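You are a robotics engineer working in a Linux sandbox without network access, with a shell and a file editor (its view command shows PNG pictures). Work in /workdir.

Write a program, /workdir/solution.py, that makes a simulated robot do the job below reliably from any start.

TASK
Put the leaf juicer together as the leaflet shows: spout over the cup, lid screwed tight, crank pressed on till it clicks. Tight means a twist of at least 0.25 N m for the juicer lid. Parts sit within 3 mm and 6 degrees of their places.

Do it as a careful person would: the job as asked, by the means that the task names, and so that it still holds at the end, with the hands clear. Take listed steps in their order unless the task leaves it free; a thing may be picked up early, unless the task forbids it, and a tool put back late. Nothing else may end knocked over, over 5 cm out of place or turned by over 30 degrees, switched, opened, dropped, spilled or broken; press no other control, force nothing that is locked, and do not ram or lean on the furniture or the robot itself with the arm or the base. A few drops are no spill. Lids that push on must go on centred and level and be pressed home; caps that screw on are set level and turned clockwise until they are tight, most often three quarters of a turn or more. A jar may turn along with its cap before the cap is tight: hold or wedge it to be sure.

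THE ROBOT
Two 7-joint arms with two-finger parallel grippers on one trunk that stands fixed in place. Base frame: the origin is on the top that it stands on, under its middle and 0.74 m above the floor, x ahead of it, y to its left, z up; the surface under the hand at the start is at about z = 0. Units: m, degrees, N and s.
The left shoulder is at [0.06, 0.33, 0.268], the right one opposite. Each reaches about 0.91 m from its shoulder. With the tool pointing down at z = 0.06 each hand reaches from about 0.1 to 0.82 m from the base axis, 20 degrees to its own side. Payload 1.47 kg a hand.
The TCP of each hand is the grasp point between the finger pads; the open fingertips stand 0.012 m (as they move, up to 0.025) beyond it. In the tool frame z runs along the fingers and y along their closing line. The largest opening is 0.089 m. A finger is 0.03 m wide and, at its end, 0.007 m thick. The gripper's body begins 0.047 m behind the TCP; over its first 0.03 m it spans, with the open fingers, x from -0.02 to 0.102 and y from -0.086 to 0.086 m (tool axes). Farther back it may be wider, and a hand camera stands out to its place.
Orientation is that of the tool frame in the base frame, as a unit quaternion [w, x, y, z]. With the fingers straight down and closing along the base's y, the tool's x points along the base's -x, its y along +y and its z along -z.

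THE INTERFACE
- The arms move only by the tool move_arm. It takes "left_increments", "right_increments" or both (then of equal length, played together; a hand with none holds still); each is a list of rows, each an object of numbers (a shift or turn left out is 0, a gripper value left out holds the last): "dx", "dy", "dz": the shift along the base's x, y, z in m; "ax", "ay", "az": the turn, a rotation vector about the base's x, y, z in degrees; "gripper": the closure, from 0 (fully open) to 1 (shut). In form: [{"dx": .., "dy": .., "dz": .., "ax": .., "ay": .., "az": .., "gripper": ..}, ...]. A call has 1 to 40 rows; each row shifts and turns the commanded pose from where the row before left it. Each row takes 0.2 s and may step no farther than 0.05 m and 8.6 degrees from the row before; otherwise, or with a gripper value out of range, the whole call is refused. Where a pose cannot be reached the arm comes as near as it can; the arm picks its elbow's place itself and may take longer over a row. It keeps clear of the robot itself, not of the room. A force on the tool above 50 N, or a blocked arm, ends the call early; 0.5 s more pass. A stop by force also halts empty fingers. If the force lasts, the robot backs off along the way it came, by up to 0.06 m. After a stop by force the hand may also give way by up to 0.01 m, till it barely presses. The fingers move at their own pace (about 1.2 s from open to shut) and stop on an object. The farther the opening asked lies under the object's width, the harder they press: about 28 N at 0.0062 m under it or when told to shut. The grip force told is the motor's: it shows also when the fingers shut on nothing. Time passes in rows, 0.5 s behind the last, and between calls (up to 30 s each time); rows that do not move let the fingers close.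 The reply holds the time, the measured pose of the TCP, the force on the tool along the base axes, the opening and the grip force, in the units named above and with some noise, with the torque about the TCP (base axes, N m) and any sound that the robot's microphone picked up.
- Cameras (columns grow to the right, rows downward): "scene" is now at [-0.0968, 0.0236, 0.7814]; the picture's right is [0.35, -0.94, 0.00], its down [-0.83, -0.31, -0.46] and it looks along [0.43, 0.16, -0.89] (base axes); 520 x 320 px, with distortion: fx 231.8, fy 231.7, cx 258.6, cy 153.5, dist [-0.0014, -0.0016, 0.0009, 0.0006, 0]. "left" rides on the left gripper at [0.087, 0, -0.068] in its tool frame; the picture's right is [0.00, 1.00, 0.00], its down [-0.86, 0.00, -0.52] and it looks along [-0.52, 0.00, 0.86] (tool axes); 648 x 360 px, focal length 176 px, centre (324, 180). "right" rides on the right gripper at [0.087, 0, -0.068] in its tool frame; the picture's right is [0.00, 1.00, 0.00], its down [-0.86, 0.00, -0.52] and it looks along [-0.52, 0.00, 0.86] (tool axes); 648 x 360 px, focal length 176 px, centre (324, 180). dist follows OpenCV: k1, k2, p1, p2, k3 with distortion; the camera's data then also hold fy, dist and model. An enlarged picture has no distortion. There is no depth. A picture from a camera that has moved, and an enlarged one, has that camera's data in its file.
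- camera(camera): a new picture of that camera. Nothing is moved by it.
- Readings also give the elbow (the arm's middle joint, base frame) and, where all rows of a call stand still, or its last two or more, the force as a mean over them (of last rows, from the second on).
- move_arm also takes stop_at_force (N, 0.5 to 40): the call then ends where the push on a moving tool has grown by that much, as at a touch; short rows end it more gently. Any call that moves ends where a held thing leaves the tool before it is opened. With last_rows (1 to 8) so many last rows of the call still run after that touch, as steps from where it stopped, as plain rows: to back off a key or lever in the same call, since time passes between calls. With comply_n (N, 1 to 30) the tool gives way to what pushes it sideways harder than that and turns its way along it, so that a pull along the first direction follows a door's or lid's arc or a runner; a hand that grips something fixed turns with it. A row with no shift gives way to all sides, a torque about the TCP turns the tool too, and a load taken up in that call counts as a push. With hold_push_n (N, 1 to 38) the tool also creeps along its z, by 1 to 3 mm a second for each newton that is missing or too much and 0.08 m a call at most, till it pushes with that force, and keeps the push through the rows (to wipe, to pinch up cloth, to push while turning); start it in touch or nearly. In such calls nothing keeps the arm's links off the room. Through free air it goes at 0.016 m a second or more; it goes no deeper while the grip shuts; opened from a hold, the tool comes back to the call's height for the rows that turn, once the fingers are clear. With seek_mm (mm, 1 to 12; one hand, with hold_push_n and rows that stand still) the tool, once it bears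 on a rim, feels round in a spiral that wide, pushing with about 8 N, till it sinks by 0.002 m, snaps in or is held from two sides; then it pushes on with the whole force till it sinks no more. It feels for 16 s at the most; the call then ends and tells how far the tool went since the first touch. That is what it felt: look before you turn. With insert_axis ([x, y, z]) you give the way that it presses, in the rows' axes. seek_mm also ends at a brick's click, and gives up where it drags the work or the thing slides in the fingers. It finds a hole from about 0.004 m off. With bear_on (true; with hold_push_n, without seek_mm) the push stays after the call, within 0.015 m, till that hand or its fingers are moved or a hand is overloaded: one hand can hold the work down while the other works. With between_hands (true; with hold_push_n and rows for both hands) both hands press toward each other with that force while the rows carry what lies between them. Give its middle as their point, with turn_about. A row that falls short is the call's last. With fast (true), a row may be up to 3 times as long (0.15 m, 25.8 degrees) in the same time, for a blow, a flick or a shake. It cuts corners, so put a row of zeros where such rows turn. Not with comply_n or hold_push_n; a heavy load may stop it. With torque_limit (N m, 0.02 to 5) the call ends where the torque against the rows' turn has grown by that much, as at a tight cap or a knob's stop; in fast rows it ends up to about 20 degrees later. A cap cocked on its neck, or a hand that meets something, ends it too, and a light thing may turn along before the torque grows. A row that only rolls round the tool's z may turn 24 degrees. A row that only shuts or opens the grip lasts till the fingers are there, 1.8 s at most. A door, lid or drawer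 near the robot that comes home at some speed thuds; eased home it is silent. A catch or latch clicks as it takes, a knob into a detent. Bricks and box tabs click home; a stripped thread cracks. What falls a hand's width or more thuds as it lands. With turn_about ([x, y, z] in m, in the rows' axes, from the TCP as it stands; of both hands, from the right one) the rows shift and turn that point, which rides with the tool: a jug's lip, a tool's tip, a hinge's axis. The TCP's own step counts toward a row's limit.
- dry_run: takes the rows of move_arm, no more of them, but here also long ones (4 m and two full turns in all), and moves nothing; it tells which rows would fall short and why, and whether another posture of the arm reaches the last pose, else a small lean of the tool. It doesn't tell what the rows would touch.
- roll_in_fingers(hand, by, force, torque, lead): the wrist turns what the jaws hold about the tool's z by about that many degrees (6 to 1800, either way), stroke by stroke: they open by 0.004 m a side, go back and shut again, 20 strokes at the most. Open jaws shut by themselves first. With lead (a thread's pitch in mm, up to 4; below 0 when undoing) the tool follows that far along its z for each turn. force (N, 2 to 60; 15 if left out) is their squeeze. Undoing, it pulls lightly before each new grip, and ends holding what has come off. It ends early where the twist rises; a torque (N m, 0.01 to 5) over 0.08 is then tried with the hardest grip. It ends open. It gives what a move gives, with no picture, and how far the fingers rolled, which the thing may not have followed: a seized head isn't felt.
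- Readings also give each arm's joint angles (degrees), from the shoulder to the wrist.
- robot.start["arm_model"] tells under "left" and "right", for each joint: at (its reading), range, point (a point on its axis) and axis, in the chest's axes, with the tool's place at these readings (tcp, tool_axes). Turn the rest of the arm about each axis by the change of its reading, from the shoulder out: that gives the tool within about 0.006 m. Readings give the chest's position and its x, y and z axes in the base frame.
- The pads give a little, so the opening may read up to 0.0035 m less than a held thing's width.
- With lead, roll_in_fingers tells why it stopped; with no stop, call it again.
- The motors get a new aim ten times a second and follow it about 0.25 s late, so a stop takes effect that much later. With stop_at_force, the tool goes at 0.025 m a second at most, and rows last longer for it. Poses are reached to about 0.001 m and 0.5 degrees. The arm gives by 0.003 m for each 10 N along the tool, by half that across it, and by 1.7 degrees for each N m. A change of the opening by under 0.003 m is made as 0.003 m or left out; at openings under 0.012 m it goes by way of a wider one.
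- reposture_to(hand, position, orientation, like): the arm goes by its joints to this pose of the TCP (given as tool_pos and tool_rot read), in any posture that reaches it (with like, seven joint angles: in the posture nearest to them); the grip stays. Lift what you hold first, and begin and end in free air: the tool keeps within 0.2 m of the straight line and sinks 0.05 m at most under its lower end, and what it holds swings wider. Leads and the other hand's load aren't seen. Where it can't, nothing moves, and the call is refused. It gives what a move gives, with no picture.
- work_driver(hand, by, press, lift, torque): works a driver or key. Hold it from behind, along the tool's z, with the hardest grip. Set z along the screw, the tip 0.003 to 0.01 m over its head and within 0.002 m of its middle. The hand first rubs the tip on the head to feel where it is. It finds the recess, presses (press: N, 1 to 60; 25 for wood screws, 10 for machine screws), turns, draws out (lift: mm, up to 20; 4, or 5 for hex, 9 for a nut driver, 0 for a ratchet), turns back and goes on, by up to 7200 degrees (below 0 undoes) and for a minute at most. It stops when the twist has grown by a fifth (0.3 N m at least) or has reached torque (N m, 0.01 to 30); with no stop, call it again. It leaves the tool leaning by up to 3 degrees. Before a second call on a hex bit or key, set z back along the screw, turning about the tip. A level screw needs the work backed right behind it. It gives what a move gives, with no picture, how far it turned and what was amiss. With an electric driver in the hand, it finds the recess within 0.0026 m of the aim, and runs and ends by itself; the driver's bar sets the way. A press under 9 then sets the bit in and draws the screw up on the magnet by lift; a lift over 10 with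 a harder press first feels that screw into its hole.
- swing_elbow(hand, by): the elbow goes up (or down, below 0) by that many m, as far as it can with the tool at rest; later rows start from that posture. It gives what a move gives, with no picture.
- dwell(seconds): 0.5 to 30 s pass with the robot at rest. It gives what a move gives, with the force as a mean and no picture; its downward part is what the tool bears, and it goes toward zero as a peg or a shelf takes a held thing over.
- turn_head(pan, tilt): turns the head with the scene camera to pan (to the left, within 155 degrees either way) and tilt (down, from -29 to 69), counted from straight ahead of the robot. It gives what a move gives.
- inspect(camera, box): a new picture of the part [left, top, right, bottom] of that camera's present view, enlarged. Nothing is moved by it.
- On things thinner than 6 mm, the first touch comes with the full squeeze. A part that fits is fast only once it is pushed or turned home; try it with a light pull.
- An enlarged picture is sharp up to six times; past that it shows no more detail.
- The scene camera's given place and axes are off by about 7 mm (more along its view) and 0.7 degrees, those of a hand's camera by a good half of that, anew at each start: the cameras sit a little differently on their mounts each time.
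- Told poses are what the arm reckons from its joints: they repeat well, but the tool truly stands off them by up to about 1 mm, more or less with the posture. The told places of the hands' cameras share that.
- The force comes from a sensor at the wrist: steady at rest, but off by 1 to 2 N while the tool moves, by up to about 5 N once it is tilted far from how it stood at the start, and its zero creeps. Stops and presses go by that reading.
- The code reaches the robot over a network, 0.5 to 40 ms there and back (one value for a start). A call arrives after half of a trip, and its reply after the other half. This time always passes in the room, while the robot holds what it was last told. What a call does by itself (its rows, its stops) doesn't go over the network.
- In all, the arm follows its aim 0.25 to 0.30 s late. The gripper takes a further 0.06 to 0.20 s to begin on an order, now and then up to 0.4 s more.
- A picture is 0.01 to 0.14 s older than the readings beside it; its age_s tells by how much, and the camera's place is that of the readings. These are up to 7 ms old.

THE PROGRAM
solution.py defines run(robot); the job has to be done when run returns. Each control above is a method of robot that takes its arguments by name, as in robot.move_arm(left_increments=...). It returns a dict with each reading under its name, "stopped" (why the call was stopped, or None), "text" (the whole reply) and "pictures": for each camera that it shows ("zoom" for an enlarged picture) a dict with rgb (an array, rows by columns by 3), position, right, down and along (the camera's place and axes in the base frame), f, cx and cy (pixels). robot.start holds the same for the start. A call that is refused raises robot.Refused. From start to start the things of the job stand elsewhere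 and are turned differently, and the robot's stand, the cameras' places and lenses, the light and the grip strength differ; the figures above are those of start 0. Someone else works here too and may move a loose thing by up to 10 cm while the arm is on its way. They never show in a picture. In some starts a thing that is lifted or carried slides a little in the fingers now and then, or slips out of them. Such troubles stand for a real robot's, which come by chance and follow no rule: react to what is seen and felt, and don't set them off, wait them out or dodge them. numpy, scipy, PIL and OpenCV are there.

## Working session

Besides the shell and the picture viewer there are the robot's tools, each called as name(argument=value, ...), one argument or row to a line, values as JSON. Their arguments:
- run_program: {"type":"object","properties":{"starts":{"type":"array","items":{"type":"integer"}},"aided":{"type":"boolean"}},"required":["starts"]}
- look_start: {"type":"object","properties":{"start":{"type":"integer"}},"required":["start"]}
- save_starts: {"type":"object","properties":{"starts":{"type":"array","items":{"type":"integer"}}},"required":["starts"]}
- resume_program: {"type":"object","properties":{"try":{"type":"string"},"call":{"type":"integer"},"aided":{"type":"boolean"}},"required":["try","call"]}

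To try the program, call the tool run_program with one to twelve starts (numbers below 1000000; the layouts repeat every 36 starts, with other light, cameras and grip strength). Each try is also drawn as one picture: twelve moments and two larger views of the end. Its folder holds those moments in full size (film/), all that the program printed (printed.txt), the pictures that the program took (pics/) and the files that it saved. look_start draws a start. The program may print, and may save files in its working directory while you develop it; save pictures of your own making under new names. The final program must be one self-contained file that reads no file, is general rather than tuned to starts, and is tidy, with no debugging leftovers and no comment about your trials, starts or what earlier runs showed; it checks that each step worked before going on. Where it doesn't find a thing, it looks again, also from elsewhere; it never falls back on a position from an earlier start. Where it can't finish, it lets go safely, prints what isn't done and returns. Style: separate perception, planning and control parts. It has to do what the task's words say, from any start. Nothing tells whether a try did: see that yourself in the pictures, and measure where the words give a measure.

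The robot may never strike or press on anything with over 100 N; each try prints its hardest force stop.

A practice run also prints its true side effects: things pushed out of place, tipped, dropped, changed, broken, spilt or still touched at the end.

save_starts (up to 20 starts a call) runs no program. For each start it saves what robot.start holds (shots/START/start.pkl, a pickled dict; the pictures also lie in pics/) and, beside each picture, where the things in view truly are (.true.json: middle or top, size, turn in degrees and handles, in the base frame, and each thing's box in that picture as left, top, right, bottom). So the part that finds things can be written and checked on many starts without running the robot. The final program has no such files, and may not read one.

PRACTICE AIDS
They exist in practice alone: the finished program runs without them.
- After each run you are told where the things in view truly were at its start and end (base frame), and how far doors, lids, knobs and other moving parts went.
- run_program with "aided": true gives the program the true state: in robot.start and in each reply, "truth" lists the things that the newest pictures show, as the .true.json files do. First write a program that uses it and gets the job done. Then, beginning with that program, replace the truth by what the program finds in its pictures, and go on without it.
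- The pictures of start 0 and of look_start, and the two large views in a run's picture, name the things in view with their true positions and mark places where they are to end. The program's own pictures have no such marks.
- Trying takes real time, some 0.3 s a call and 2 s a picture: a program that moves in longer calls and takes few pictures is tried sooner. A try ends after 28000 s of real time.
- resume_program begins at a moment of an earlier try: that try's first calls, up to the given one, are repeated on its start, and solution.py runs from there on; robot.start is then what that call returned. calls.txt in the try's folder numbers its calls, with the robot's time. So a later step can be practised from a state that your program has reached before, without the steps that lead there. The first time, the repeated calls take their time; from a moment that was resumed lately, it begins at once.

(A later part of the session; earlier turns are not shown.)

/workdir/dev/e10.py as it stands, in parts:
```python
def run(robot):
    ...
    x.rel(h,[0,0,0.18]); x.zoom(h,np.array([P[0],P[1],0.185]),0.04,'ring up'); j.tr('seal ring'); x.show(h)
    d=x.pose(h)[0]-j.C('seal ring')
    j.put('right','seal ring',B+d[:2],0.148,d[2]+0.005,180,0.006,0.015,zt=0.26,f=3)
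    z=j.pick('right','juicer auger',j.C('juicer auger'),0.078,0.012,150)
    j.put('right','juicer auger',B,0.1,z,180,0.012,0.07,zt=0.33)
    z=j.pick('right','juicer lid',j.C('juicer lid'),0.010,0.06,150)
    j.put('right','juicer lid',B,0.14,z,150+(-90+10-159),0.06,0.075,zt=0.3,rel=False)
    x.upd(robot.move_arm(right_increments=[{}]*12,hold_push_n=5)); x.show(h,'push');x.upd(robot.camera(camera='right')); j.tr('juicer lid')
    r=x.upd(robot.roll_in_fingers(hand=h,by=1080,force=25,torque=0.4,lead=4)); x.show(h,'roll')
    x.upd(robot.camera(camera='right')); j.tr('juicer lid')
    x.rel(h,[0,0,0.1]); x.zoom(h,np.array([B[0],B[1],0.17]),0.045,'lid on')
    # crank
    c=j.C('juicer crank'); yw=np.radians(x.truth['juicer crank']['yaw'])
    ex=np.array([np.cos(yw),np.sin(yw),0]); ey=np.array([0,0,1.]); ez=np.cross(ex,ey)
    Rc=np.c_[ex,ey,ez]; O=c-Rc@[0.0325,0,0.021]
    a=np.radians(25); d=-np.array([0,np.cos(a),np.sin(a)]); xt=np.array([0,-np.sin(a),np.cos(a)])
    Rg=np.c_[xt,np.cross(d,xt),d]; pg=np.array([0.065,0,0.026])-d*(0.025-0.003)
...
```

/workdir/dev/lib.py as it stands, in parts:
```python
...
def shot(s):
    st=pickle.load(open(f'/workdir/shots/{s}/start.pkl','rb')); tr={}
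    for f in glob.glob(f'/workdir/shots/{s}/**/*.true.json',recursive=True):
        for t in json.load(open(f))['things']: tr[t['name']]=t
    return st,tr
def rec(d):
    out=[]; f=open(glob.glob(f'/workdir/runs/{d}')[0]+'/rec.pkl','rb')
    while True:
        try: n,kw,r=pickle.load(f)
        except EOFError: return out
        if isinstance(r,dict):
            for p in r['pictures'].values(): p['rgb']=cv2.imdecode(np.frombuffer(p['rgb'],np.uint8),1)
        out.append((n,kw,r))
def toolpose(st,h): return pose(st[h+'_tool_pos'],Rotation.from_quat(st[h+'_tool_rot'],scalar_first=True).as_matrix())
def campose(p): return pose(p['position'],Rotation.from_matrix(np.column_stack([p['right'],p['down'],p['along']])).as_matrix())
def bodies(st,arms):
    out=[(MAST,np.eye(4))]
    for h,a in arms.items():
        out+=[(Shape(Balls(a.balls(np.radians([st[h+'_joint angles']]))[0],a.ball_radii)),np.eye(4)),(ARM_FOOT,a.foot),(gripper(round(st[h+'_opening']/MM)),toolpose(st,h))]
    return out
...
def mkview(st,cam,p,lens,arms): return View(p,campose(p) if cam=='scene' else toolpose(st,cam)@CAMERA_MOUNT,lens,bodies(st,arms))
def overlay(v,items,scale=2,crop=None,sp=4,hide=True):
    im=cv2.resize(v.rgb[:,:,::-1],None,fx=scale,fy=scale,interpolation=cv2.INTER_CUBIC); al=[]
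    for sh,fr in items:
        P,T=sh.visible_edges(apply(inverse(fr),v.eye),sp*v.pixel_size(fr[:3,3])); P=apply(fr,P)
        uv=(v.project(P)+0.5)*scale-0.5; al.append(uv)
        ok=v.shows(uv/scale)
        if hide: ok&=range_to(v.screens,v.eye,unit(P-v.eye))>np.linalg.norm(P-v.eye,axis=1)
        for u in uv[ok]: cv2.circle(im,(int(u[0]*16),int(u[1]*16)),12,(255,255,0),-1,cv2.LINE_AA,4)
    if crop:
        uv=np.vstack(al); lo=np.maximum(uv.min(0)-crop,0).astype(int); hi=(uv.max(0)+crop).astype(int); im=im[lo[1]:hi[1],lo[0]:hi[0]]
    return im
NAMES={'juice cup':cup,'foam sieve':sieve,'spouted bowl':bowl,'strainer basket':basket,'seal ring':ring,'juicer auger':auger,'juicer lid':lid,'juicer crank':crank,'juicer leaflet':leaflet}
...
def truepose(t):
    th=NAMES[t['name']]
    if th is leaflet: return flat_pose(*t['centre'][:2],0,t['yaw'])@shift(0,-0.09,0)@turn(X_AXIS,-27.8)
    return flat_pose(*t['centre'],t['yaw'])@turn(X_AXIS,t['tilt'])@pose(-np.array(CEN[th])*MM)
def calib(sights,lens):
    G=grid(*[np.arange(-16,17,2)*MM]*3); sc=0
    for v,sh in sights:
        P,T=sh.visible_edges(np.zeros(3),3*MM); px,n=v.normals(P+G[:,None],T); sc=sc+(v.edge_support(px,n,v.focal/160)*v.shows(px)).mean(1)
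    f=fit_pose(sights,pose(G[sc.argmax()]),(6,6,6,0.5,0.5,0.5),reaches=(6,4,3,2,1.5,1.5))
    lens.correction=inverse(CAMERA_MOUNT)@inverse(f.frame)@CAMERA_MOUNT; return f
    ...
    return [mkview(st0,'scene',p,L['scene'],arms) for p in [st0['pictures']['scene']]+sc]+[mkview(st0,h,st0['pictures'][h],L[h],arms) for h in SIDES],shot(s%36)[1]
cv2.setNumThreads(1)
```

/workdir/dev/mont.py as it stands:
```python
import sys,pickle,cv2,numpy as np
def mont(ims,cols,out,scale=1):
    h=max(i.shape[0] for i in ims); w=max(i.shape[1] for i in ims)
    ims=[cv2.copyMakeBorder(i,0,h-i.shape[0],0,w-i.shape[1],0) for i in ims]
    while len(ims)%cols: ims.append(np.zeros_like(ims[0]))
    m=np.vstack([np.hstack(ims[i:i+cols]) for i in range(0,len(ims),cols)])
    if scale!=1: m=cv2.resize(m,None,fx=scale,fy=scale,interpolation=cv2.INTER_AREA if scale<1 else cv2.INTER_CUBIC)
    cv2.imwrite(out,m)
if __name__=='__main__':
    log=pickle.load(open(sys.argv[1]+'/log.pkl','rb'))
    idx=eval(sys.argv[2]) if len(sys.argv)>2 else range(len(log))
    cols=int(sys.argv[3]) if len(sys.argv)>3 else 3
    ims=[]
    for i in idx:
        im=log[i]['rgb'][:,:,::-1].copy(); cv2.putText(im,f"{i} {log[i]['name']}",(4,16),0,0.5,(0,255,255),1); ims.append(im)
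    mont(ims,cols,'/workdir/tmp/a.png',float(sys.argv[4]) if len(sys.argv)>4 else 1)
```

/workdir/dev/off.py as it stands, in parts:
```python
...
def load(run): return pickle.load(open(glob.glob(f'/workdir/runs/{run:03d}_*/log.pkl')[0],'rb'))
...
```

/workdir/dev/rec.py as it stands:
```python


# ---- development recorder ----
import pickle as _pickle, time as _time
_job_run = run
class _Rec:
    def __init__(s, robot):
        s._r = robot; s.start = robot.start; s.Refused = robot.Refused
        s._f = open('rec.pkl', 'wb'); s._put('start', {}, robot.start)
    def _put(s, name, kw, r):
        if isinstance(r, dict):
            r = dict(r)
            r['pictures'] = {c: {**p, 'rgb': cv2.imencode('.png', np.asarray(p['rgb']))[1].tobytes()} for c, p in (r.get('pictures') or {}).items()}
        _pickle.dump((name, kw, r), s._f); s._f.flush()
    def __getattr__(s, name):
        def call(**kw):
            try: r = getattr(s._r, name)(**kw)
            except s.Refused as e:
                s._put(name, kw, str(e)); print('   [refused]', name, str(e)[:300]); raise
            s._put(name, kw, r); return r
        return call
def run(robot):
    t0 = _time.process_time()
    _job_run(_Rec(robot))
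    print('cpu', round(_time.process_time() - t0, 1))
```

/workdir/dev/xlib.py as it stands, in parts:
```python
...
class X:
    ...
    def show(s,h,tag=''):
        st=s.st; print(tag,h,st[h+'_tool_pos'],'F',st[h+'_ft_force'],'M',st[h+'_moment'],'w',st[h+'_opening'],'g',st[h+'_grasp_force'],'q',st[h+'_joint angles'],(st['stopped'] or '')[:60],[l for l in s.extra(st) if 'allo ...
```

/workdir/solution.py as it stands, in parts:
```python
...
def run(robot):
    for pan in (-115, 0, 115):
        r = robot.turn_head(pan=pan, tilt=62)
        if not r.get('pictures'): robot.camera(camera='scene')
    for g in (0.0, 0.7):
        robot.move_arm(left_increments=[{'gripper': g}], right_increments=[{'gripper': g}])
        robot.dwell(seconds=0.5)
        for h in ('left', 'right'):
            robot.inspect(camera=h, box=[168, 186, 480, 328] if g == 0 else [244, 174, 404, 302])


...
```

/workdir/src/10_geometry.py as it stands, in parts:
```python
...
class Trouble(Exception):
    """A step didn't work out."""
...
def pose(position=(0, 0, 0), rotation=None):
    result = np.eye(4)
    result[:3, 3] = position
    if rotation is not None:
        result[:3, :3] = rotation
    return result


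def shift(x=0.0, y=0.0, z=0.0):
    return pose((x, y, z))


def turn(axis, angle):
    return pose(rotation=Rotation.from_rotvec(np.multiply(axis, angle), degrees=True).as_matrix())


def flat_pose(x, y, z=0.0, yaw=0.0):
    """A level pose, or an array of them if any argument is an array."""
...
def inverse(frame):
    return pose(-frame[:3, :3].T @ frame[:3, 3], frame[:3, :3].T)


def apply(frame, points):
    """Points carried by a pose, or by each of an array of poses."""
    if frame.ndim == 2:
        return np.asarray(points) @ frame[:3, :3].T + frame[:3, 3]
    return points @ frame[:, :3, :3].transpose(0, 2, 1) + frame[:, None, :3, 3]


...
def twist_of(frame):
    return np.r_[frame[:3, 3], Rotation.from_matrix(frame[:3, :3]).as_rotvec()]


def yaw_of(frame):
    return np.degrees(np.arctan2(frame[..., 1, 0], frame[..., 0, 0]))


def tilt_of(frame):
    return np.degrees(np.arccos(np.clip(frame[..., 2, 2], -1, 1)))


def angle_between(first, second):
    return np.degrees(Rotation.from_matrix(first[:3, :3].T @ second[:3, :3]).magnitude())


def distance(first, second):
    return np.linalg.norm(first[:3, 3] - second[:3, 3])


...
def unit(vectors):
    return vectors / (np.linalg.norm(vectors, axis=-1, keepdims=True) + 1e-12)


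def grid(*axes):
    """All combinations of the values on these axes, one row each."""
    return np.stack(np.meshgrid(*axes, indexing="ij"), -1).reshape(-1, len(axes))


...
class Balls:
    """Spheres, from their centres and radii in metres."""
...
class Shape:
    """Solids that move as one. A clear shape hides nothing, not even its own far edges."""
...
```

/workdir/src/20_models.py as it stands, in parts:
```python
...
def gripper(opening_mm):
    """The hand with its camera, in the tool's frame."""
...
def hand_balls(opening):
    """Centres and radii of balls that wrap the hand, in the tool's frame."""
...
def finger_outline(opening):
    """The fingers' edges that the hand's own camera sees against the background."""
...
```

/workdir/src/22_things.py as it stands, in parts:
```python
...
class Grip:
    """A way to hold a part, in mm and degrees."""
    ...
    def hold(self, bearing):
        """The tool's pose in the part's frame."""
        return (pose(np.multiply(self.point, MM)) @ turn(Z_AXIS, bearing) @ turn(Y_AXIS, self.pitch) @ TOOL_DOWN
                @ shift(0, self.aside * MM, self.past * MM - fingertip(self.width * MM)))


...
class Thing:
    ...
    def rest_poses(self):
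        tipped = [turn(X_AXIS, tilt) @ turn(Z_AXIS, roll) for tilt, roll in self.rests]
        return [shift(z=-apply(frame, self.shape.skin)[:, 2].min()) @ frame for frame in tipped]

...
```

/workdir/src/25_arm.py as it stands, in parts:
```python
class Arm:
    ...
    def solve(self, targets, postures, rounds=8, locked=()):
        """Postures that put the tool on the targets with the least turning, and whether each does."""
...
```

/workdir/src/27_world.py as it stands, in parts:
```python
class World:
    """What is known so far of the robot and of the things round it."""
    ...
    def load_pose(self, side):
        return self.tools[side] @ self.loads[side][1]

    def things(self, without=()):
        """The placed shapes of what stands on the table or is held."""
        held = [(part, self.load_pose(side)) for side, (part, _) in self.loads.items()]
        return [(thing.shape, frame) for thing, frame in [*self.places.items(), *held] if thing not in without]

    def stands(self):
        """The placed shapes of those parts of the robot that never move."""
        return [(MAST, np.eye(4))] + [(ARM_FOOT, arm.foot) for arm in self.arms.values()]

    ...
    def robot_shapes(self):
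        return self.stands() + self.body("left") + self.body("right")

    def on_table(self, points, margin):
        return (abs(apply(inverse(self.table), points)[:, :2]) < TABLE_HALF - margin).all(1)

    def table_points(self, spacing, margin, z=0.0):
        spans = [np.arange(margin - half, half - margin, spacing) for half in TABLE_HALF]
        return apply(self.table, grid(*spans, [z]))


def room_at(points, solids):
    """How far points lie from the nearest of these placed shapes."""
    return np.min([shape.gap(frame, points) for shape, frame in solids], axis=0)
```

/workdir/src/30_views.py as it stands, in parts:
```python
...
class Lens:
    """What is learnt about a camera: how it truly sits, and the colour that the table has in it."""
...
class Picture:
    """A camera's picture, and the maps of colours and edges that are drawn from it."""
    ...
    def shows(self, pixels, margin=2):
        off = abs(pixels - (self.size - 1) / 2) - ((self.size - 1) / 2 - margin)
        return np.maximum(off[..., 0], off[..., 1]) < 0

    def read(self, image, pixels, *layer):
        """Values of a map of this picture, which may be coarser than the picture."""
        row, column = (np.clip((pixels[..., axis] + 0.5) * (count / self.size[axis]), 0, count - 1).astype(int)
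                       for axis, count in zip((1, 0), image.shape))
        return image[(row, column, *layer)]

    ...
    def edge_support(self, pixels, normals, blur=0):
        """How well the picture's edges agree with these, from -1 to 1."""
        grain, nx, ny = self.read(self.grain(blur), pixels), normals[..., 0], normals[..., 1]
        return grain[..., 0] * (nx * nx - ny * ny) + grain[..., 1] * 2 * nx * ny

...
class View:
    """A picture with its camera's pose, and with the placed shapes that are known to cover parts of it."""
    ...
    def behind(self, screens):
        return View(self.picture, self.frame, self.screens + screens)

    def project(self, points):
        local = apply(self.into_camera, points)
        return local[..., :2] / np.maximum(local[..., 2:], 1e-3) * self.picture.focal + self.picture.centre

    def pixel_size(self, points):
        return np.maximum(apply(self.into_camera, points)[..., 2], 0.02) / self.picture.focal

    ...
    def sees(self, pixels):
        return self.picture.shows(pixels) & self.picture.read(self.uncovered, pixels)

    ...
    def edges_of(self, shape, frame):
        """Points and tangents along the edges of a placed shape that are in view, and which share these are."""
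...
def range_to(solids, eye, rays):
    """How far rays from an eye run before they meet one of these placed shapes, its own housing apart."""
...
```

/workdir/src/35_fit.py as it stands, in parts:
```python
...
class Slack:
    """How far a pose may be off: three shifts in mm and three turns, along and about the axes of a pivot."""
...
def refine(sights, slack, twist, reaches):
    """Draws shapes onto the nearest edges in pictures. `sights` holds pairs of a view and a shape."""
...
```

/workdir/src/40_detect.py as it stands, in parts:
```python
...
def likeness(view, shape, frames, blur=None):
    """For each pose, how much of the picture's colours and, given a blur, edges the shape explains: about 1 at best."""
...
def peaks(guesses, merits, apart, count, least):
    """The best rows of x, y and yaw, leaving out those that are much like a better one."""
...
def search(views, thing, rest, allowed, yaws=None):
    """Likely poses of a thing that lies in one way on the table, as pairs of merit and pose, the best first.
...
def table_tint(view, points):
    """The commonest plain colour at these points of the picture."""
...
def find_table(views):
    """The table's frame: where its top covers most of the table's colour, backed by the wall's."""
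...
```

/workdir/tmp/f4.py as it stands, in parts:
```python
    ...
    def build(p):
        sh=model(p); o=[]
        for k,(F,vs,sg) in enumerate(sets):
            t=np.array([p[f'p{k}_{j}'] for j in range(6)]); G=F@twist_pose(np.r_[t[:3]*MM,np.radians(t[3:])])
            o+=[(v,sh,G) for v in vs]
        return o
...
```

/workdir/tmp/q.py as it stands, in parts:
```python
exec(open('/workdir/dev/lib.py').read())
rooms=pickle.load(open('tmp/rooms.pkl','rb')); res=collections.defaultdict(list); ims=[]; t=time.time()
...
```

```bash
cd /workdir; cat > src/45_eyes.py <<'E'


# ======================================================================================
# Perception: using the cameras
# ======================================================================================

class Eyes:
    """Takes pictures with the robot at rest, and enters what they show into the world."""

    def __init__(self, link, world, start):
        self.link, self.world = link, world
        self.lenses = {camera: Lens() for camera in ("scene", *SIDES)}
        self.whole = {camera: Picture(start["pictures"][camera], lens) for camera, lens in self.lenses.items()}
        self.head = None

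    def frame(self, camera):
        if camera == "scene":
            return self.head
        return self.world.tools[camera] @ CAMERA_MOUNT @ self.lenses[camera].correction

    def view_of(self, camera, shot):
        if camera == "scene":
            axes = np.column_stack([shot["right"], shot["down"], shot["along"]])
            self.head = pose(shot["position"], Rotation.from_matrix(axes).as_matrix())
        return View(Picture(shot, self.lenses[camera]), self.frame(camera), self.world.robot_shapes())

    def look(self, camera):
        """A camera's whole view, or None as long as it hasn't seen the table to judge colours by."""
        self.link.settle()
        view = self.view_of(camera, self.link("camera", camera=camera)["pictures"][camera])
        if self.world.table is None:
            top = grid(np.arange(0, 0.5, 0.01), np.arange(-0.3, 0.3, 0.01), [0])
        else:
            top = self.world.table_points(0.015, 0.03)
        lens = self.lenses[camera]
        if self.world.table is not None or lens.table_tint is None:
            tint = table_tint(view.behind(self.world.things()), top)
            lens.table_tint = lens.table_tint if tint is None else tint
        return None if lens.table_tint is None else view

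    def close_up(self, camera, points, margin=0.0):
        """An enlarged view that holds these points and a margin round them."""
        self.link.settle()
        whole = View(self.whole[camera], self.frame(camera))
        size = whole.picture.size
        pixels = np.clip(whole.project(np.vstack([points + margin * way for way in (*np.eye(3), *-np.eye(3))])), 0, size)
        half = np.clip((np.ptp(pixels, axis=0) / size).max(), 1 / 6, 1) * size / 2
        centre = np.clip((pixels.min(0) + pixels.max(0)) / 2, half, size - half)
        box = [int(round(edge)) for edge in (*(centre - half), *(centre + half))]
        return self.view_of(camera, self.link("inspect", camera=camera, box=box)["pictures"]["zoom"])

    def see_fingers(self, side):
        """A close view of a hand's own fingers, in the tool's frame, and their outline."""
        outline = finger_outline(self.world.openings[side])
        picture = self.close_up(side, apply(self.world.tools[side], outline.skin), 0.014).picture
        return View(picture, CAMERA_MOUNT), outline

    def calibrate(self, side, sights):
        """Works out from views of its fingers how a hand's camera sits. Tells whether that went well."""
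        shifts = grid(*[np.arange(-16, 17, 2) * MM] * 3)
        support = 0
        for view, outline in sights:
            points, tangents, _ = view.edges_of(outline, np.eye(4))
            pixels, normals = view.normals(points[::2] + shifts[:, None], tangents[::2])
            support = support + (view.picture.edge_support(pixels, normals, 3) * view.picture.shows(pixels)).mean(1)
        slack = Slack(np.eye(4), (5, 5, 5), (0.5, 0.5, 0.5), pivot=CAMERA_MOUNT)
        fit = max((refine(sights, slack, np.r_[shifts[index] @ CAMERA_MOUNT[:3, :3], 0, 0, 0], (8, 5, 3, 2, 1.5, 1.5))
                   for index in np.argsort(-support)[:3]), key=lambda fit: fit.agreement)
        self.lenses[side].correction = inverse(CAMERA_MOUNT) @ inverse(fit.frame) @ CAMERA_MOUNT
        return fit.agreement > 0.6

    def find_leaflet(self, views):
        table = self.world.table
        found = search(views, leaflet, leaflet.rest_poses[0],
                       lambda points: self.world.on_table(points, 0) & (apply(inverse(table), points)[:, 1] > 0),
                       yaws=yaw_of(table) + np.arange(-30, 31, 15))
        merits = [merit for merit, _ in found] + [0, 0]
        if merits[0] > max(0.6, 1.7 * merits[1]):
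            slack = Slack(found[0][1], (12, 12, 0.1), (0.01, 0.01, 3))
            self.world.places[leaflet] = measure([(view, LEAFLET) for view in views], slack).frame

    def examine(self, camera, view, things, any_rest=False):
        """Searches a camera's present view for those of these things whose places aren't known."""
        world = self.world
        for thing in things:
            if thing in world.places:
                continue
            others = world.things()
            rest_of_view = view.behind(others)

            def free(points):
                allowed = world.on_table(points, 0.02)
                allowed[allowed] = room_at(points[allowed], others + world.stands()) > 0.005
                return allowed

            found = [pair for rest in thing.rest_poses[:None if any_rest else thing.usual]
                     for pair in search([rest_of_view], thing, rest, free) if pair[0] > 0.15]
            tried = []
            for _, frame in sorted(found, key=lambda pair: -pair[0]):
                middle = apply(frame, thing.shape.middle)
                if len(tried) < 2 and all(np.linalg.norm(middle - other) > 0.03 for other in tried):
                    tried.append(middle)
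                    if self.confirm(camera, thing, middle, any_rest):
                        break

    def confirm(self, camera, thing, middle, any_rest=False):
        """Looks closely at where a thing seems to have its middle, and enters its place if it is there."""
        shape = thing.shape
        view = self.close_up(camera, middle[None], min(1.8 * shape.radius, shape.radius + 0.04))
        view = view.behind(self.world.things(without=[thing]))
        found = [pair for rest in thing.rest_poses[:None if any_rest else thing.usual] for pair in search(
            [view], thing, rest, lambda points: np.linalg.norm(points[:, :2] - middle[:2], axis=1) < 0.03)]
        best, least = None, 0.4
        for _, frame in sorted(found, key=lambda pair: -pair[0])[:3]:
            fit = measure([(view, shape)], Slack(frame, (2, 2, 7 if camera == "scene" else 0.7), (0.3, 0.3, 4)), 2)
            merit = likeness(view, shape, fit.frame[None], 1)[0]
            if fit.in_view > 0.5 and merit > 0.2 and fit.agreement > 0.3 and (fit.agreement + merit) / 2 > least:
                best, least = laid_like(fit.frame, frame), (fit.agreement + merit) / 2
        if best is not None:
            self.world.places[thing] = best
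        return best is not None

    def recheck(self, side, part):
        """Makes sure from above of where a part and its neighbours lie, and seeks those that have moved."""
        world, view = self.world, self.look(side)
        middle = apply(world.places[part], part.shape.middle)
        if view is None:
            raise Trouble(f"the {side} camera doesn't see the table")
        for other in PARTS:
            frame = world.places.get(other)
            if other is part or other in world.fitted or frame is None or distance(frame, world.places[part]) > 0.25:
                continue
            rest_of_view = view.behind(world.things(without=[other]))
            if rest_of_view.sees(view.project(apply(frame, other.shape.skin))).mean() > 0.7:
                fit = measure([(rest_of_view, other.shape)], Slack(frame, (6, 6, 0.5), (0.1, 0.1, 3)))
                if likeness(rest_of_view, other.shape, fit.frame[None], 1)[0] > 0.15:
                    world.places[other] = laid_like(fit.frame, frame)
                else:
                    del world.places[other]
        upset = not any(abs(tilt_of(world.places[part]) - tilt_of(rest)) < 20 for rest in part.rest_poses[:part.usual])
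        if not self.confirm(side, part, middle, upset):
            del world.places[part]
        self.examine(side, view, SEARCH_ORDER)

    def locate(self, view, thing, shifts, turns):
        """Measures a standing thing near its known place."""
        slack = Slack(self.world.places[thing], shifts, turns)
        return measure([(view.behind(self.world.things(without=[thing])), thing.shape)], slack)

    def locate_load(self, side, view):
        """Measures how a part sits in the fingers. Tells whether it was seen there."""
        world = self.world
        part = world.loads[side][0]
        slack = Slack(world.load_pose(side), (2, 0.7, 2), (1, 3, 2), pivot=world.tools[side] @ shift(z=0.012))
        fit = measure([(view.behind(world.things(without=[part])), part.shape)], slack)
        if fit.agreement > 0.3:
            world.loads[side] = (part, inverse(world.tools[side]) @ fit.frame)
        return fit.agreement > 0.3


def laid_like(measured, resting):
    """A measured pose, given the height and tilt of a pose that rests on the table."""
    twist = yaw_of(measured @ inverse(resting))
    return flat_pose(*measured[:2, 3], resting[2, 3], twist) @ pose(rotation=resting[:3, :3])
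E
cat > src/50_routes.py <<'E'


# ======================================================================================
# Planning: ways through the air
# ======================================================================================

LOW_THINGS = 0.11      # no loose part stands higher
TALL_THINGS = 0.28     # nor does the leaflet
MARGIN = 0.025         # kept from everything on the way


class Airspace:
    """Finds postures and routes that keep an arm, its hand and its load clear of everything."""

    def __init__(self, world):
        self.world = world
        self.perches = {side: self.high_postures(arm) for side, arm in world.arms.items()}

    @staticmethod
    def high_postures(arm):
        """Postures all round the shoulder with the hand high up, pointing down."""
        radius, bearing, roll = grid([0.27, 0.42, 0.58], range(-170, 180, 20), [-135, -65, 0, 65, 135]).T
        tools = (flat_pose(*arm.shoulder[:2], 0.36, bearing) @ flat_pose(radius, 0, 0, 180 + roll)) @ TOOL_DOWN
        postures, solved = arm.postures(tools, 0)
        return postures[solved & (arm.slack(postures) > 4)]

    def balls(self, side, postures, opening=None):
        """Balls that wrap the arm, its hand and its load in each posture: centres, radii and link numbers."""
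        arm = self.world.arms[side]
        centres, radii = hand_balls(self.world.openings[side] if opening is None else opening)
        if side in self.world.loads and opening is None:
            part, grasp = self.world.loads[side]
            centres, radii = np.vstack([centres, apply(grasp, part.shape.middle)]), np.r_[radii, part.shape.radius]
        return (np.concatenate([arm.balls(postures), apply(arm.tools(postures), centres)], 1),
                np.r_[arm.ball_radii, radii], np.r_[arm.ball_links, np.full(len(radii), 8)])

    def tall_things(self):
        tall = [(thing.shape, frame) for thing, frame in self.world.places.items()
                if apply(frame, thing.shape.skin)[:, 2].max() > LOW_THINGS]
        return tall + [(WALLS, self.world.table)]

    def rooms(self, centres, radii, links, solids):
        """For each posture, the room left to each solid, to the robot's stands and to the arm itself."""
        outer, wrist, upper = links >= 4, links >= 6, links <= 3
        rooms = [(shape.gap(frame, centres) - radii).min(1) for shape, frame in solids]
        rooms.append((room_at(centres[:, outer], self.world.stands()) - radii[outer]).min(1))
        between = np.linalg.norm(centres[:, wrist, None] - centres[:, None, upper], axis=3)
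        rooms.append((between - radii[wrist, None] - radii[upper]).min((1, 2)))
        return np.transpose(rooms)

    def flight_rooms(self, side, postures, solids):
        """As `rooms`, and the height over what may stand on the table as well."""
        centres, radii, links = self.balls(side, postures)
        floor = np.where((links >= 4) & (leaflet not in self.world.places), TALL_THINGS, LOW_THINGS)
        return np.c_[self.rooms(centres, radii, links, solids), (centres[..., 2] - radii - floor).min(1)]

    def wrapped(self, side, postures):
        """An arm in all of these postures at once, as a placed shape."""
        centres, radii, _ = self.balls(side, postures)
        return Shape(Balls(centres.reshape(-1, 3), np.tile(radii, len(postures)))), np.eye(4)

    def free_perches(self, side, solids):
        perches = self.perches[side]
        return perches[self.flight_rooms(side, perches, solids).min(1) > MARGIN]

    def route(self, side, goal):
        """Postures to go through, by straight lines of the joints, to the goal; None if there is no way."""
        arm, start = self.world.arms[side], self.world.postures[side]
        solids = self.tall_things() + [self.wrapped(other(side), self.world.postures[other(side)][None])]
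        ends = np.array([start, goal])
        end_rooms, end_balls = self.flight_rooms(side, ends, solids), self.balls(side, ends)[0]

        def passable(postures):
            away = np.linalg.norm(self.balls(side, postures)[0][:, None] - end_balls, axis=3).mean(2)
            needed = np.minimum(MARGIN, (end_rooms + 0.1 * away[..., None]).min(1) - 4 * MM)
            return (self.flight_rooms(side, postures, solids) >= needed).all()

        raised, solved = arm.solve(shift(z=0.12) @ arm.tools(ends), ends)
        nodes = np.vstack([ends, raised[solved & (arm.slack(raised) > 2)], self.free_perches(side, solids)])
        queue, before = [(0, 0, 0, 0)], {}
        for _ in range(600):
            while queue and queue[0][2] in before:
                heapq.heappop(queue)
            if not queue or 1 in before:
                break
            _, spent, node, last = heapq.heappop(queue)
            if node == 0 or passable(joint_line(nodes[last], nodes[node])):
                before[node] = last
                costs = spent + 0.3 + effort(nodes - nodes[node])
                for onward in set(range(len(nodes))) - set(before):
                    heapq.heappush(queue, (costs[onward] + 1.3 * effort(goal - nodes[onward]), costs[onward], onward, node))
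        if 1 not in before:
            return None
        path = [1]
        while path[0] != 0:
            path.insert(0, before[path[0]])
        return [leg for a, b in zip(path, path[1:]) for leg in short_legs(arm, nodes[a], nodes[b])]

    def refuges(self, side, postures):
        """Postures that take an arm out of the other one's way through these, the best first; none if it is."""
        way = self.wrapped(other(side), postures)
        present = self.world.postures[side]
        perches = np.vstack([present, self.free_perches(side, self.tall_things())])
        centres, radii, _ = self.balls(side, perches)
        room = np.array([(way[0].gap(way[1], balls) - radii).min() for balls in centres])
        order = np.argsort(0.01 * effort(perches - present) - np.minimum(room, 0.12))
        return [] if room[0] > min(0.06, room.max() - 0.01) else perches[order[:6]]

    def lookouts(self, points):
        """For postures of either arm: the side, the posture, and how well its camera sees each point."""
        screens = self.world.things() + self.world.stands()
        found = []
        for side, arm in self.world.arms.items():
            perches = self.free_perches(side, self.tall_things())
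            for posture, camera in zip(perches, arm.tools(perches) @ CAMERA_MOUNT):
                x, y, z = apply(inverse(camera), points).T
                ranges = np.linalg.norm(points - camera[:3, 3], axis=1)
                seen = (abs(x) < 1.3 * z) & (y > -0.85 * z) & (y < 0.1 * z) & (ranges < 0.65)
                if seen.any():
                    seen[seen] = np.isinf(range_to(screens, camera[:3, 3], unit(points[seen] - camera[:3, 3])))
                    found.append((side, posture, seen * (1.2 - ranges)))
        return found


def other(side):
    return SIDES[1 - SIDES.index(side)]


def effort(turns):
    """How much of a move these joint turns are; the last joint counts least."""
    return np.linalg.norm(turns * (1, 1, 1, 1, 0.6, 0.6, 0.35), axis=-1)


def joint_line(start, end):
    return np.linspace(start, end, int(effort(end - start) / 0.06) + 2)


def short_legs(arm, start, end):
    """Cuts a line of the joints into legs in which the tool neither swings wide nor sags."""
    path = arm.tools(np.linspace(start, end, 9))[:, :3, 3]
    wide = np.linalg.norm(path - np.linspace(path[0], path[-1], 9), axis=1).max()
    if wide < 0.13 and path[:, 2].min() > path[[0, -1], 2].min() - 0.025:
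        return [end]
    return short_legs(arm, start, (start + end) / 2) + short_legs(arm, (start + end) / 2, end)
E
cat > src/55_grasps.py <<'E'


# ======================================================================================
# Planning: which hand takes a part how, and where to
# ======================================================================================

@dataclasses.dataclass
class Site:
    """A pose of the tool that an arm can come straight down to."""

    tool: np.ndarray
    lift: float
    above: np.ndarray     # the posture over it
    down: np.ndarray      # the posture at it
    cost: float


@dataclasses.dataclass
class Move:
    """One carry of a part: into the juicer or, if it has to be turned up or passed on, to a spot on the table."""

    part: Thing
    side: str
    grip: Grip
    hold: np.ndarray      # the tool's pose in the part's frame
    pick: Site
    drop: Site = None
    target: np.ndarray = None
    seats: bool = False
    cost: float = 0.0


def shortfall(values, ample, least):
    """A cost that is 0 for ample values, nears 1 as they shrink and is endless below the least."""
    return np.where(values < least, np.inf, np.maximum(0, 1 - values / ample) ** 2)


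class Planner:
    def __init__(self, world, airspace):
        self.world, self.airspace = world, airspace
        self.spoilt = []     # sides and tool poses at which something has gone wrong

    def next_move(self, part):
        """The first carry of the cheapest way to get a part into the juicer."""
        best = None
        for stops in range(3):
            move = self.best_move(part, self.world.places[part], stops)
            if move and (best is None or move.cost < best.cost):
                best = move
            if best and (best.cost < 8 or stops):
                return best
        raise Trouble(f"neither hand can bring the {part.name} to its place")

    def best_move(self, part, place, stops):
        picks = self.picks(part, place)
        if stops == 0:
            return min(self.fittings(part, picks), key=lambda move: move.cost, default=None)
        options = []
        for move in self.stagings(part, picks):
            onward = self.best_move(part, move.target, stops - 1)
            if onward:
                options.append(dataclasses.replace(move, cost=move.cost + onward.cost + 3))
        return min(options, key=lambda move: move.cost, default=None)

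    def picks(self, part, place):
        """All ways to take up a part that lies at this pose."""
        moves = []
        for side, grip in itertools.product(SIDES, part.grips):
            holds = np.array([grip.hold(bearing) for bearing in grip.bearings])
            sites = self.sites(side, part, grip.width + grip.spare, place @ holds, self.lift(part, place))
            moves += [Move(part, side, grip, hold, site,
                           cost=site.cost + 0.5 * effort(site.above - self.world.postures[side]))
                      for hold, site in zip(holds, sites) if site]
        return moves

    def fittings(self, part, picks):
        """Those picks that can go on into the juicer, each with where it ends."""
        seat = self.world.places[base] @ part.seat_pose
        moves = []
        for (side, grip), alike in itertools.groupby(picks, lambda pick: (pick.side, pick.grip)):
            if grip.seats:
                alike = sorted(alike, key=lambda pick: pick.cost)[:None if part.keyed else 1]
                yaws = [0] if part.keyed else range(0, 360, 15)
                moves += self.carries(side, part, [(pick, seat @ turn(Z_AXIS, yaw)) for pick in alike for yaw in yaws], True)
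        return moves

    def stagings(self, part, picks):
        """The best few carries to a free spot on the table, for each hand, grip and way to lie there."""
        spots = self.free_spots(part)
        moves = []
        for (side, _), alike in itertools.groupby(picks, lambda pick: (pick.side, pick.grip)):
            alike = sorted(alike, key=lambda pick: pick.cost)
            for rest in part.rest_poses:
                pick = next((pick for pick in alike if handy((rest @ pick.hold)[None])[0]), None)
                centred = pose(-apply(rest, part.shape.middle) * (1, 1, 0)) @ rest
                best = [min(self.carries(side, part, [(pick, flat_pose(*spot, yaw) @ centred) for yaw in range(0, 360, 30)],
                                         False), key=lambda move: move.cost, default=None) for spot in spots if pick]
                moves += [move for move in best if move][:3]
        return moves

    def carries(self, side, part, pairs, seats):
        """Moves for pairs of a pick and a target, as far as the arm can set the part down there."""
        tools = np.array([target @ pick.hold for pick, target in pairs])
        grip = pairs[0][0].grip
        sites = self.sites(side, part, grip.width + min(grip.spare, 12), tools, self.lift(part, pairs[0][1]))
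        return [dataclasses.replace(pick, drop=site, target=target, seats=seats,
                                    cost=pick.cost + site.cost + 0.3 * effort(site.above - pick.pick.above))
                for (pick, target), site in zip(pairs, sites) if site]

    def free_spots(self, part):
        """A few clear spots on the table, those first that both arms reach with ease."""
        points = self.world.table_points(0.025, 0.1, 0.02)
        room = room_at(points, self.world.things(without=[part]) + self.world.stands() + [(WALLS, self.world.table)])
        reaches = np.array([np.linalg.norm(points[:, :2] - arm.shoulder[:2], axis=1) for arm in self.world.arms.values()])
        awkward = np.maximum(0, abs(reaches - 0.45) - 0.12)
        merits = np.where(room > 0.065, 1 + 3 * np.minimum(room, 0.13) - awkward.sum(0) - 2 * awkward.min(0), 0)
        return [(x, y, 0) for x, y, _ in peaks(points, merits, 0.12, 6, 0)]

    def lift(self, part, place):
        """How far a part has to rise from this pose to pass over everything near it."""
        tops = [apply(frame, thing.shape.skin)[:, 2].max() for thing, frame in self.world.places.items()
                if thing in self.world.fitted and np.linalg.norm((frame - place)[:2, 3]) < 0.13]
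        return max(tops + [LOW_THINGS]) + MARGIN + 0.005 + part.shape.radius - apply(place, part.shape.middle)[2]

    def sites(self, side, part, opening_mm, tools, lift):
        """For each tool pose a site, or None where the hand or the arm can't get there."""
        arm, sites = self.world.arms[side], [None] * len(tools)
        wrists = np.linalg.norm(tools[:, :3, 3] - 0.25 * tools[:, :3, 2] - arm.shoulder, axis=1)
        costs = np.where(handy(tools) & (wrists < 0.74), 0, np.inf)
        for other_side, tool in self.spoilt:
            costs += 3 * (other_side == side) * (abs(tools - tool).max((1, 2)) < 0.3)
        solids = self.world.things(without=[part]) + [(WALLS, self.world.table)]
        chosen = np.flatnonzero(np.isfinite(costs))
        if len(chosen):
            costs[chosen] += 4 * shortfall(self.hand_room(opening_mm, tools[chosen], solids), 0.02, 2 * MM)
        for swivel in (0, 35, -35, 70, -70):
            chosen = [index for index, site in enumerate(sites)
                      if np.isfinite(costs[index]) and (site is None or site.cost > costs[index] + 0.5 + abs(swivel) / 100)]
            if not chosen:
                break
            postures, strain = self.descents(side, tools[chosen], lift, swivel, solids)
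            for index, above, down, cost in zip(chosen, postures[0], postures[-1], costs[chosen] + strain):
                if cost < (sites[index].cost if sites[index] else np.inf):
                    sites[index] = Site(tools[index], lift, above, down, cost)
        return sites

    def hand_room(self, opening_mm, tools, solids):
        """The least room that the hand has on its way down to each of these poses."""
        hand = gripper(round(opening_mm))
        middle = tools[:, :3, 3].mean(0)
        near = [(shape, frame) for shape, frame in solids + self.world.stands() if shape.gap(frame, middle) < 0.2]
        room = np.where(apply(tools, hand.skin)[..., 2].min(1) > 0.5 * MM, 0.1, -1)
        centres, radii = hand_balls(opening_mm * MM)
        for rise, (shape, frame) in itertools.product((0, 0.03, 0.07), near):
            raised = shift(z=rise) @ tools
            close = (room > 0) & ((shape.gap(frame, apply(raised, centres)) - radii).min(1) < 0.02)
            if close.any():
                room[close] = np.minimum(room[close], shape.gap(frame, apply(raised[close], hand.skin)).min(1))
        return room

    def descents(self, side, tools, lift, swivel, solids):
        """The postures over, halfway down to and at each tool pose, and how hard these are on the arm."""
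        arm = self.world.arms[side]
        above, solved = arm.postures(shift(z=lift) @ tools, swivel)
        postures, strain = [above], abs(swivel) / 100
        for rise in (lift / 2, 0):
            lower, reached = arm.solve(shift(z=rise) @ tools, postures[-1], 6)
            postures.append(lower)
            solved &= reached
        solids = [(shape, frame) for shape, frame in solids if shape.radius > 0.1]
        rooms = []
        for stage in postures:
            centres, radii, links = self.airspace.balls(side, stage, WIDEST / 2)
            kept = links < 8 if stage is not above else links <= 8
            rooms.append(self.airspace.rooms(centres[:, kept], radii[kept], links[kept], solids).min(1))
            rooms.append((centres[:, links < 8, 2] - radii[links < 8]).min(1))
        stages = np.array(postures)
        strain = (strain + 4 * shortfall(np.min(rooms, 0), 0.05, 0.01) + 2 * shortfall(arm.slack(stages).min(0), 20, 2)
                  + 3 * shortfall(np.degrees(stages[..., 3]).min(0), 60, 25)
                  + shortfall(abs(np.degrees(stages[..., 5])).min(0), 20, 5))
        return stages, np.where(solved, strain, np.inf)


def handy(tools):
    """Whether the fingers point down or slant, closing level, with the camera not underneath."""
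    return (tools[:, 2, 2] < -0.35) & (abs(tools[:, 2, 1]) < 0.15) & (tools[:, 2, 0] > -0.15)
E
cat > src/60_control.py <<'E'


# ======================================================================================
# Control: moving the arms and the fingers
# ======================================================================================

class Dropped(Trouble):
    """A part has left the fingers."""


class Link:
    """The robot's controls. Each reply keeps the world up to date."""

    def __init__(self, robot, world):
        self.robot, self.world = robot, world
        self.settled = True

    def __call__(self, control, **arguments):
        try:
            reply = getattr(self.robot, control)(**arguments)
        except self.robot.Refused as refusal:
            raise Trouble(f"{control} was refused: {refusal}") from refusal
        if "left_tool_pos" in reply:
            self.world.read(reply)
            self.settled = control == "dwell"
        return reply

    def settle(self):
        if not self.settled:
            self("dwell", seconds=0.5)


class Motion:
    def __init__(self, link, world, airspace):
        self.link, self.world, self.airspace = link, world, airspace
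        self.asked = dict.fromkeys(SIDES, WIDEST)

    def fingers(self, side, opening):
        self.asked[side] = opening = float(np.clip(opening, 0, WIDEST))
        self.link("move_arm", **{f"{side}_increments": [{"gripper": 1 - opening / WIDEST}]})

    def check_load(self, side):
        if side in self.world.loads and self.world.openings[side] < self.asked[side] + 2.5 * MM:
            part, _ = self.world.loads.pop(side)
            raise Dropped(f"the {part.name} slipped out of the fingers")

    def rows(self, side, rows, **options):
        """Plays rows of twists. Tells whether something stopped them, and gives the last reply's text."""
        names = ("dx", "dy", "dz", "ax", "ay", "az")
        rows = [dict(zip(names, map(float, np.r_[row[:3], np.degrees(row[3:])]))) for row in rows]
        for first in range(0, len(rows), 40):
            reply = self.link("move_arm", **{f"{side}_increments": rows[first:first + 40]}, **options)
            self.check_load(side)
            if reply["stopped"]:
                break
        return bool(reply["stopped"]), reply["text"]

    def glide(self, side, target, step=0.03, **options):
        """Takes the tool straight toward a pose. Tells whether something stopped it."""
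        return self.rows(side, rows_between(self.world.tools[side], target, step), **options)[0]

    def reach(self, side, target, step=0.03):
        """Takes the tool straight to a pose through free air."""
        if self.glide(side, target, step) or distance(self.world.tools[side], target) > 5 * MM:
            raise Trouble(f"the {side} hand didn't get where it should")

    def lower(self, side, target, gentle=0.006, force=4):
        """Takes the tool to a pose below, slowly over the last stretch. Tells whether it touched something."""
        start = self.world.tools[side]
        if start[2, 3] - target[2, 3] > gentle + MM:
            near = shift(z=gentle) @ target
            rows = rows_between(start, near, 0.005) + rows_between(near, target, 0.0015)
        else:
            rows = rows_between(start, target, 0.0015)
        return self.rows(side, rows, stop_at_force=force)[0]

    def rise(self, side, height):
        """Takes the tool straight up to this height, easing off first."""
        start = self.world.tools[side]
        way = height - start[2, 3]
        if way > MM:
            eased = shift(z=min(way, 0.016)) @ start
            self.rows(side, rows_between(start, eased, 0.008) + rows_between(eased, shift(z=way) @ start, 0.025))

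    def press(self, side, force, rows=10, **options):
        """Pushes along the fingers with this force for a while. Gives the reply's text."""
        return self.rows(side, np.zeros((rows, 6)), hold_push_n=force, **options)[1]

    def make_way(self, side, postures):
        """Takes the other arm out of this one's way from where it is through these postures."""
        stops = [self.world.postures[side], *postures]
        way = np.vstack([np.linspace(a, b, int(effort(b - a) / 0.3) + 2) for a, b in zip(stops, stops[1:])])
        for refuge in self.airspace.refuges(other(side), way):
            route = self.airspace.route(other(side), refuge)
            if route is not None:
                return self.follow(other(side), route)

    def travel(self, side, goal, onward=()):
        """Takes an arm through the air to a posture, from which it is to go through the onward ones."""
        self.make_way(side, [goal, *onward])
        route = self.airspace.route(side, goal)
        if route is None:
            raise Trouble(f"the {side} arm has no free way")
        self.follow(side, route)

    def follow(self, side, route):
        arm = self.world.arms[side]
        for posture in route:
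            tool = arm.tools(posture[None])[0]
            try:
                stopped = self.link("reposture_to", hand=side, position=tool[:3, 3].tolist(),
                                    orientation=np.roll(Rotation.from_matrix(tool[:3, :3]).as_quat(), 1).tolist(),
                                    like=np.degrees(posture).tolist())["stopped"]
            except Trouble:
                path = arm.tools(joint_line(self.world.postures[side], posture))
                stopped, _ = self.rows(side, [row for a, b in zip(path, path[1:]) for row in rows_between(a, b, 0.04)])
            self.check_load(side)
            if stopped or distance(self.world.tools[side], tool) > 0.02:
                raise Trouble(f"the {side} arm was stopped on its way")


def rows_between(start, end, step):
    """Equal twists, along and about the base's axes, that lead from one pose to another."""
    twist = np.r_[end[:3, 3] - start[:3, 3], twist_of(end @ inverse(start))[3:]]
    count = int(max(np.linalg.norm(twist[:3]) / step, np.degrees(np.linalg.norm(twist[3:])) / 7)) + 1
    return [twist / count] * count
E
cat > src/70_job.py <<'E'


# ======================================================================================
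# The job
# ======================================================================================

STANDOFF = 0.005       # gap at which a part is lined up over what it goes into
LID_TORQUE = 0.4       # N m
LID_TIGHT_Z = 0.136
CRANK_HOME_Z = 0.19


class Job:
    def __init__(self, robot):
        self.world = World(robot.start)
        self.link = Link(robot, self.world)
        self.eyes = Eyes(self.link, self.world, robot.start)
        self.airspace = Airspace(self.world)
        self.planner = Planner(self.world, self.airspace)
        self.motion = Motion(self.link, self.world, self.airspace)
        self.gauged = set()     # the hands that have had a close look at the base

    # ---- getting to know the place ----

    def calibrate(self):
        for side in SIDES:
            sights = []
            for opening in (WIDEST, 0.027, 0.06):
                self.motion.fingers(side, opening)
                sights.append(self.eyes.see_fingers(side))
                if len(sights) > 1 and self.eyes.calibrate(side, sights):
                    break
            else:
                raise Trouble(f"the {side} camera doesn't make out its fingers")
            self.motion.fingers(side, WIDEST)

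    def look_round(self):
        """Finds the table, the leaflet, the base and as many of the parts as can be seen."""
        world, eyes = self.world, self.eyes
        views = []
        for pan in (0, -115, 115):
            self.link("turn_head", pan=pan, tilt=62)
            views.append(eyes.look("scene"))
        if None in views:
            raise Trouble("the table wasn't found")
        world.table = find_table(views)
        self.link("turn_head", pan=float(np.clip(np.degrees(np.arctan2(*(world.table[1::-1, 3] + (0, 0.15)))), -60, 60)),
                  tilt=62)
        present = {camera: view for camera in ("scene", *SIDES) if (view := eyes.look(camera))}
        views += present.values()
        eyes.find_leaflet(views)
        if leaflet not in world.places:
            back = apply(world.table, grid(np.arange(-0.5, 0.51, 0.05), [0.15, 0.2, 0.25], [0.1]))
            for side, view in self.tour(back, np.ones(len(back)), lambda: leaflet in world.places):
                views.append(view)
                eyes.find_leaflet(views)
            present = {camera: view for camera in ("scene", *SIDES) if (view := eyes.look(camera))}
        if leaflet not in world.places:
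            raise Trouble("the leaflet wasn't found")
        for camera, view in present.items():
            eyes.examine(camera, view, (base, *SEARCH_ORDER))
        self.seek([base, *PARTS], seen=present.values(), rounds=5)
        self.seek([base])
        if base not in world.places:
            raise Trouble("the base wasn't found")

    def seek(self, things, seen=(), around=None, any_rest=False, rounds=8):
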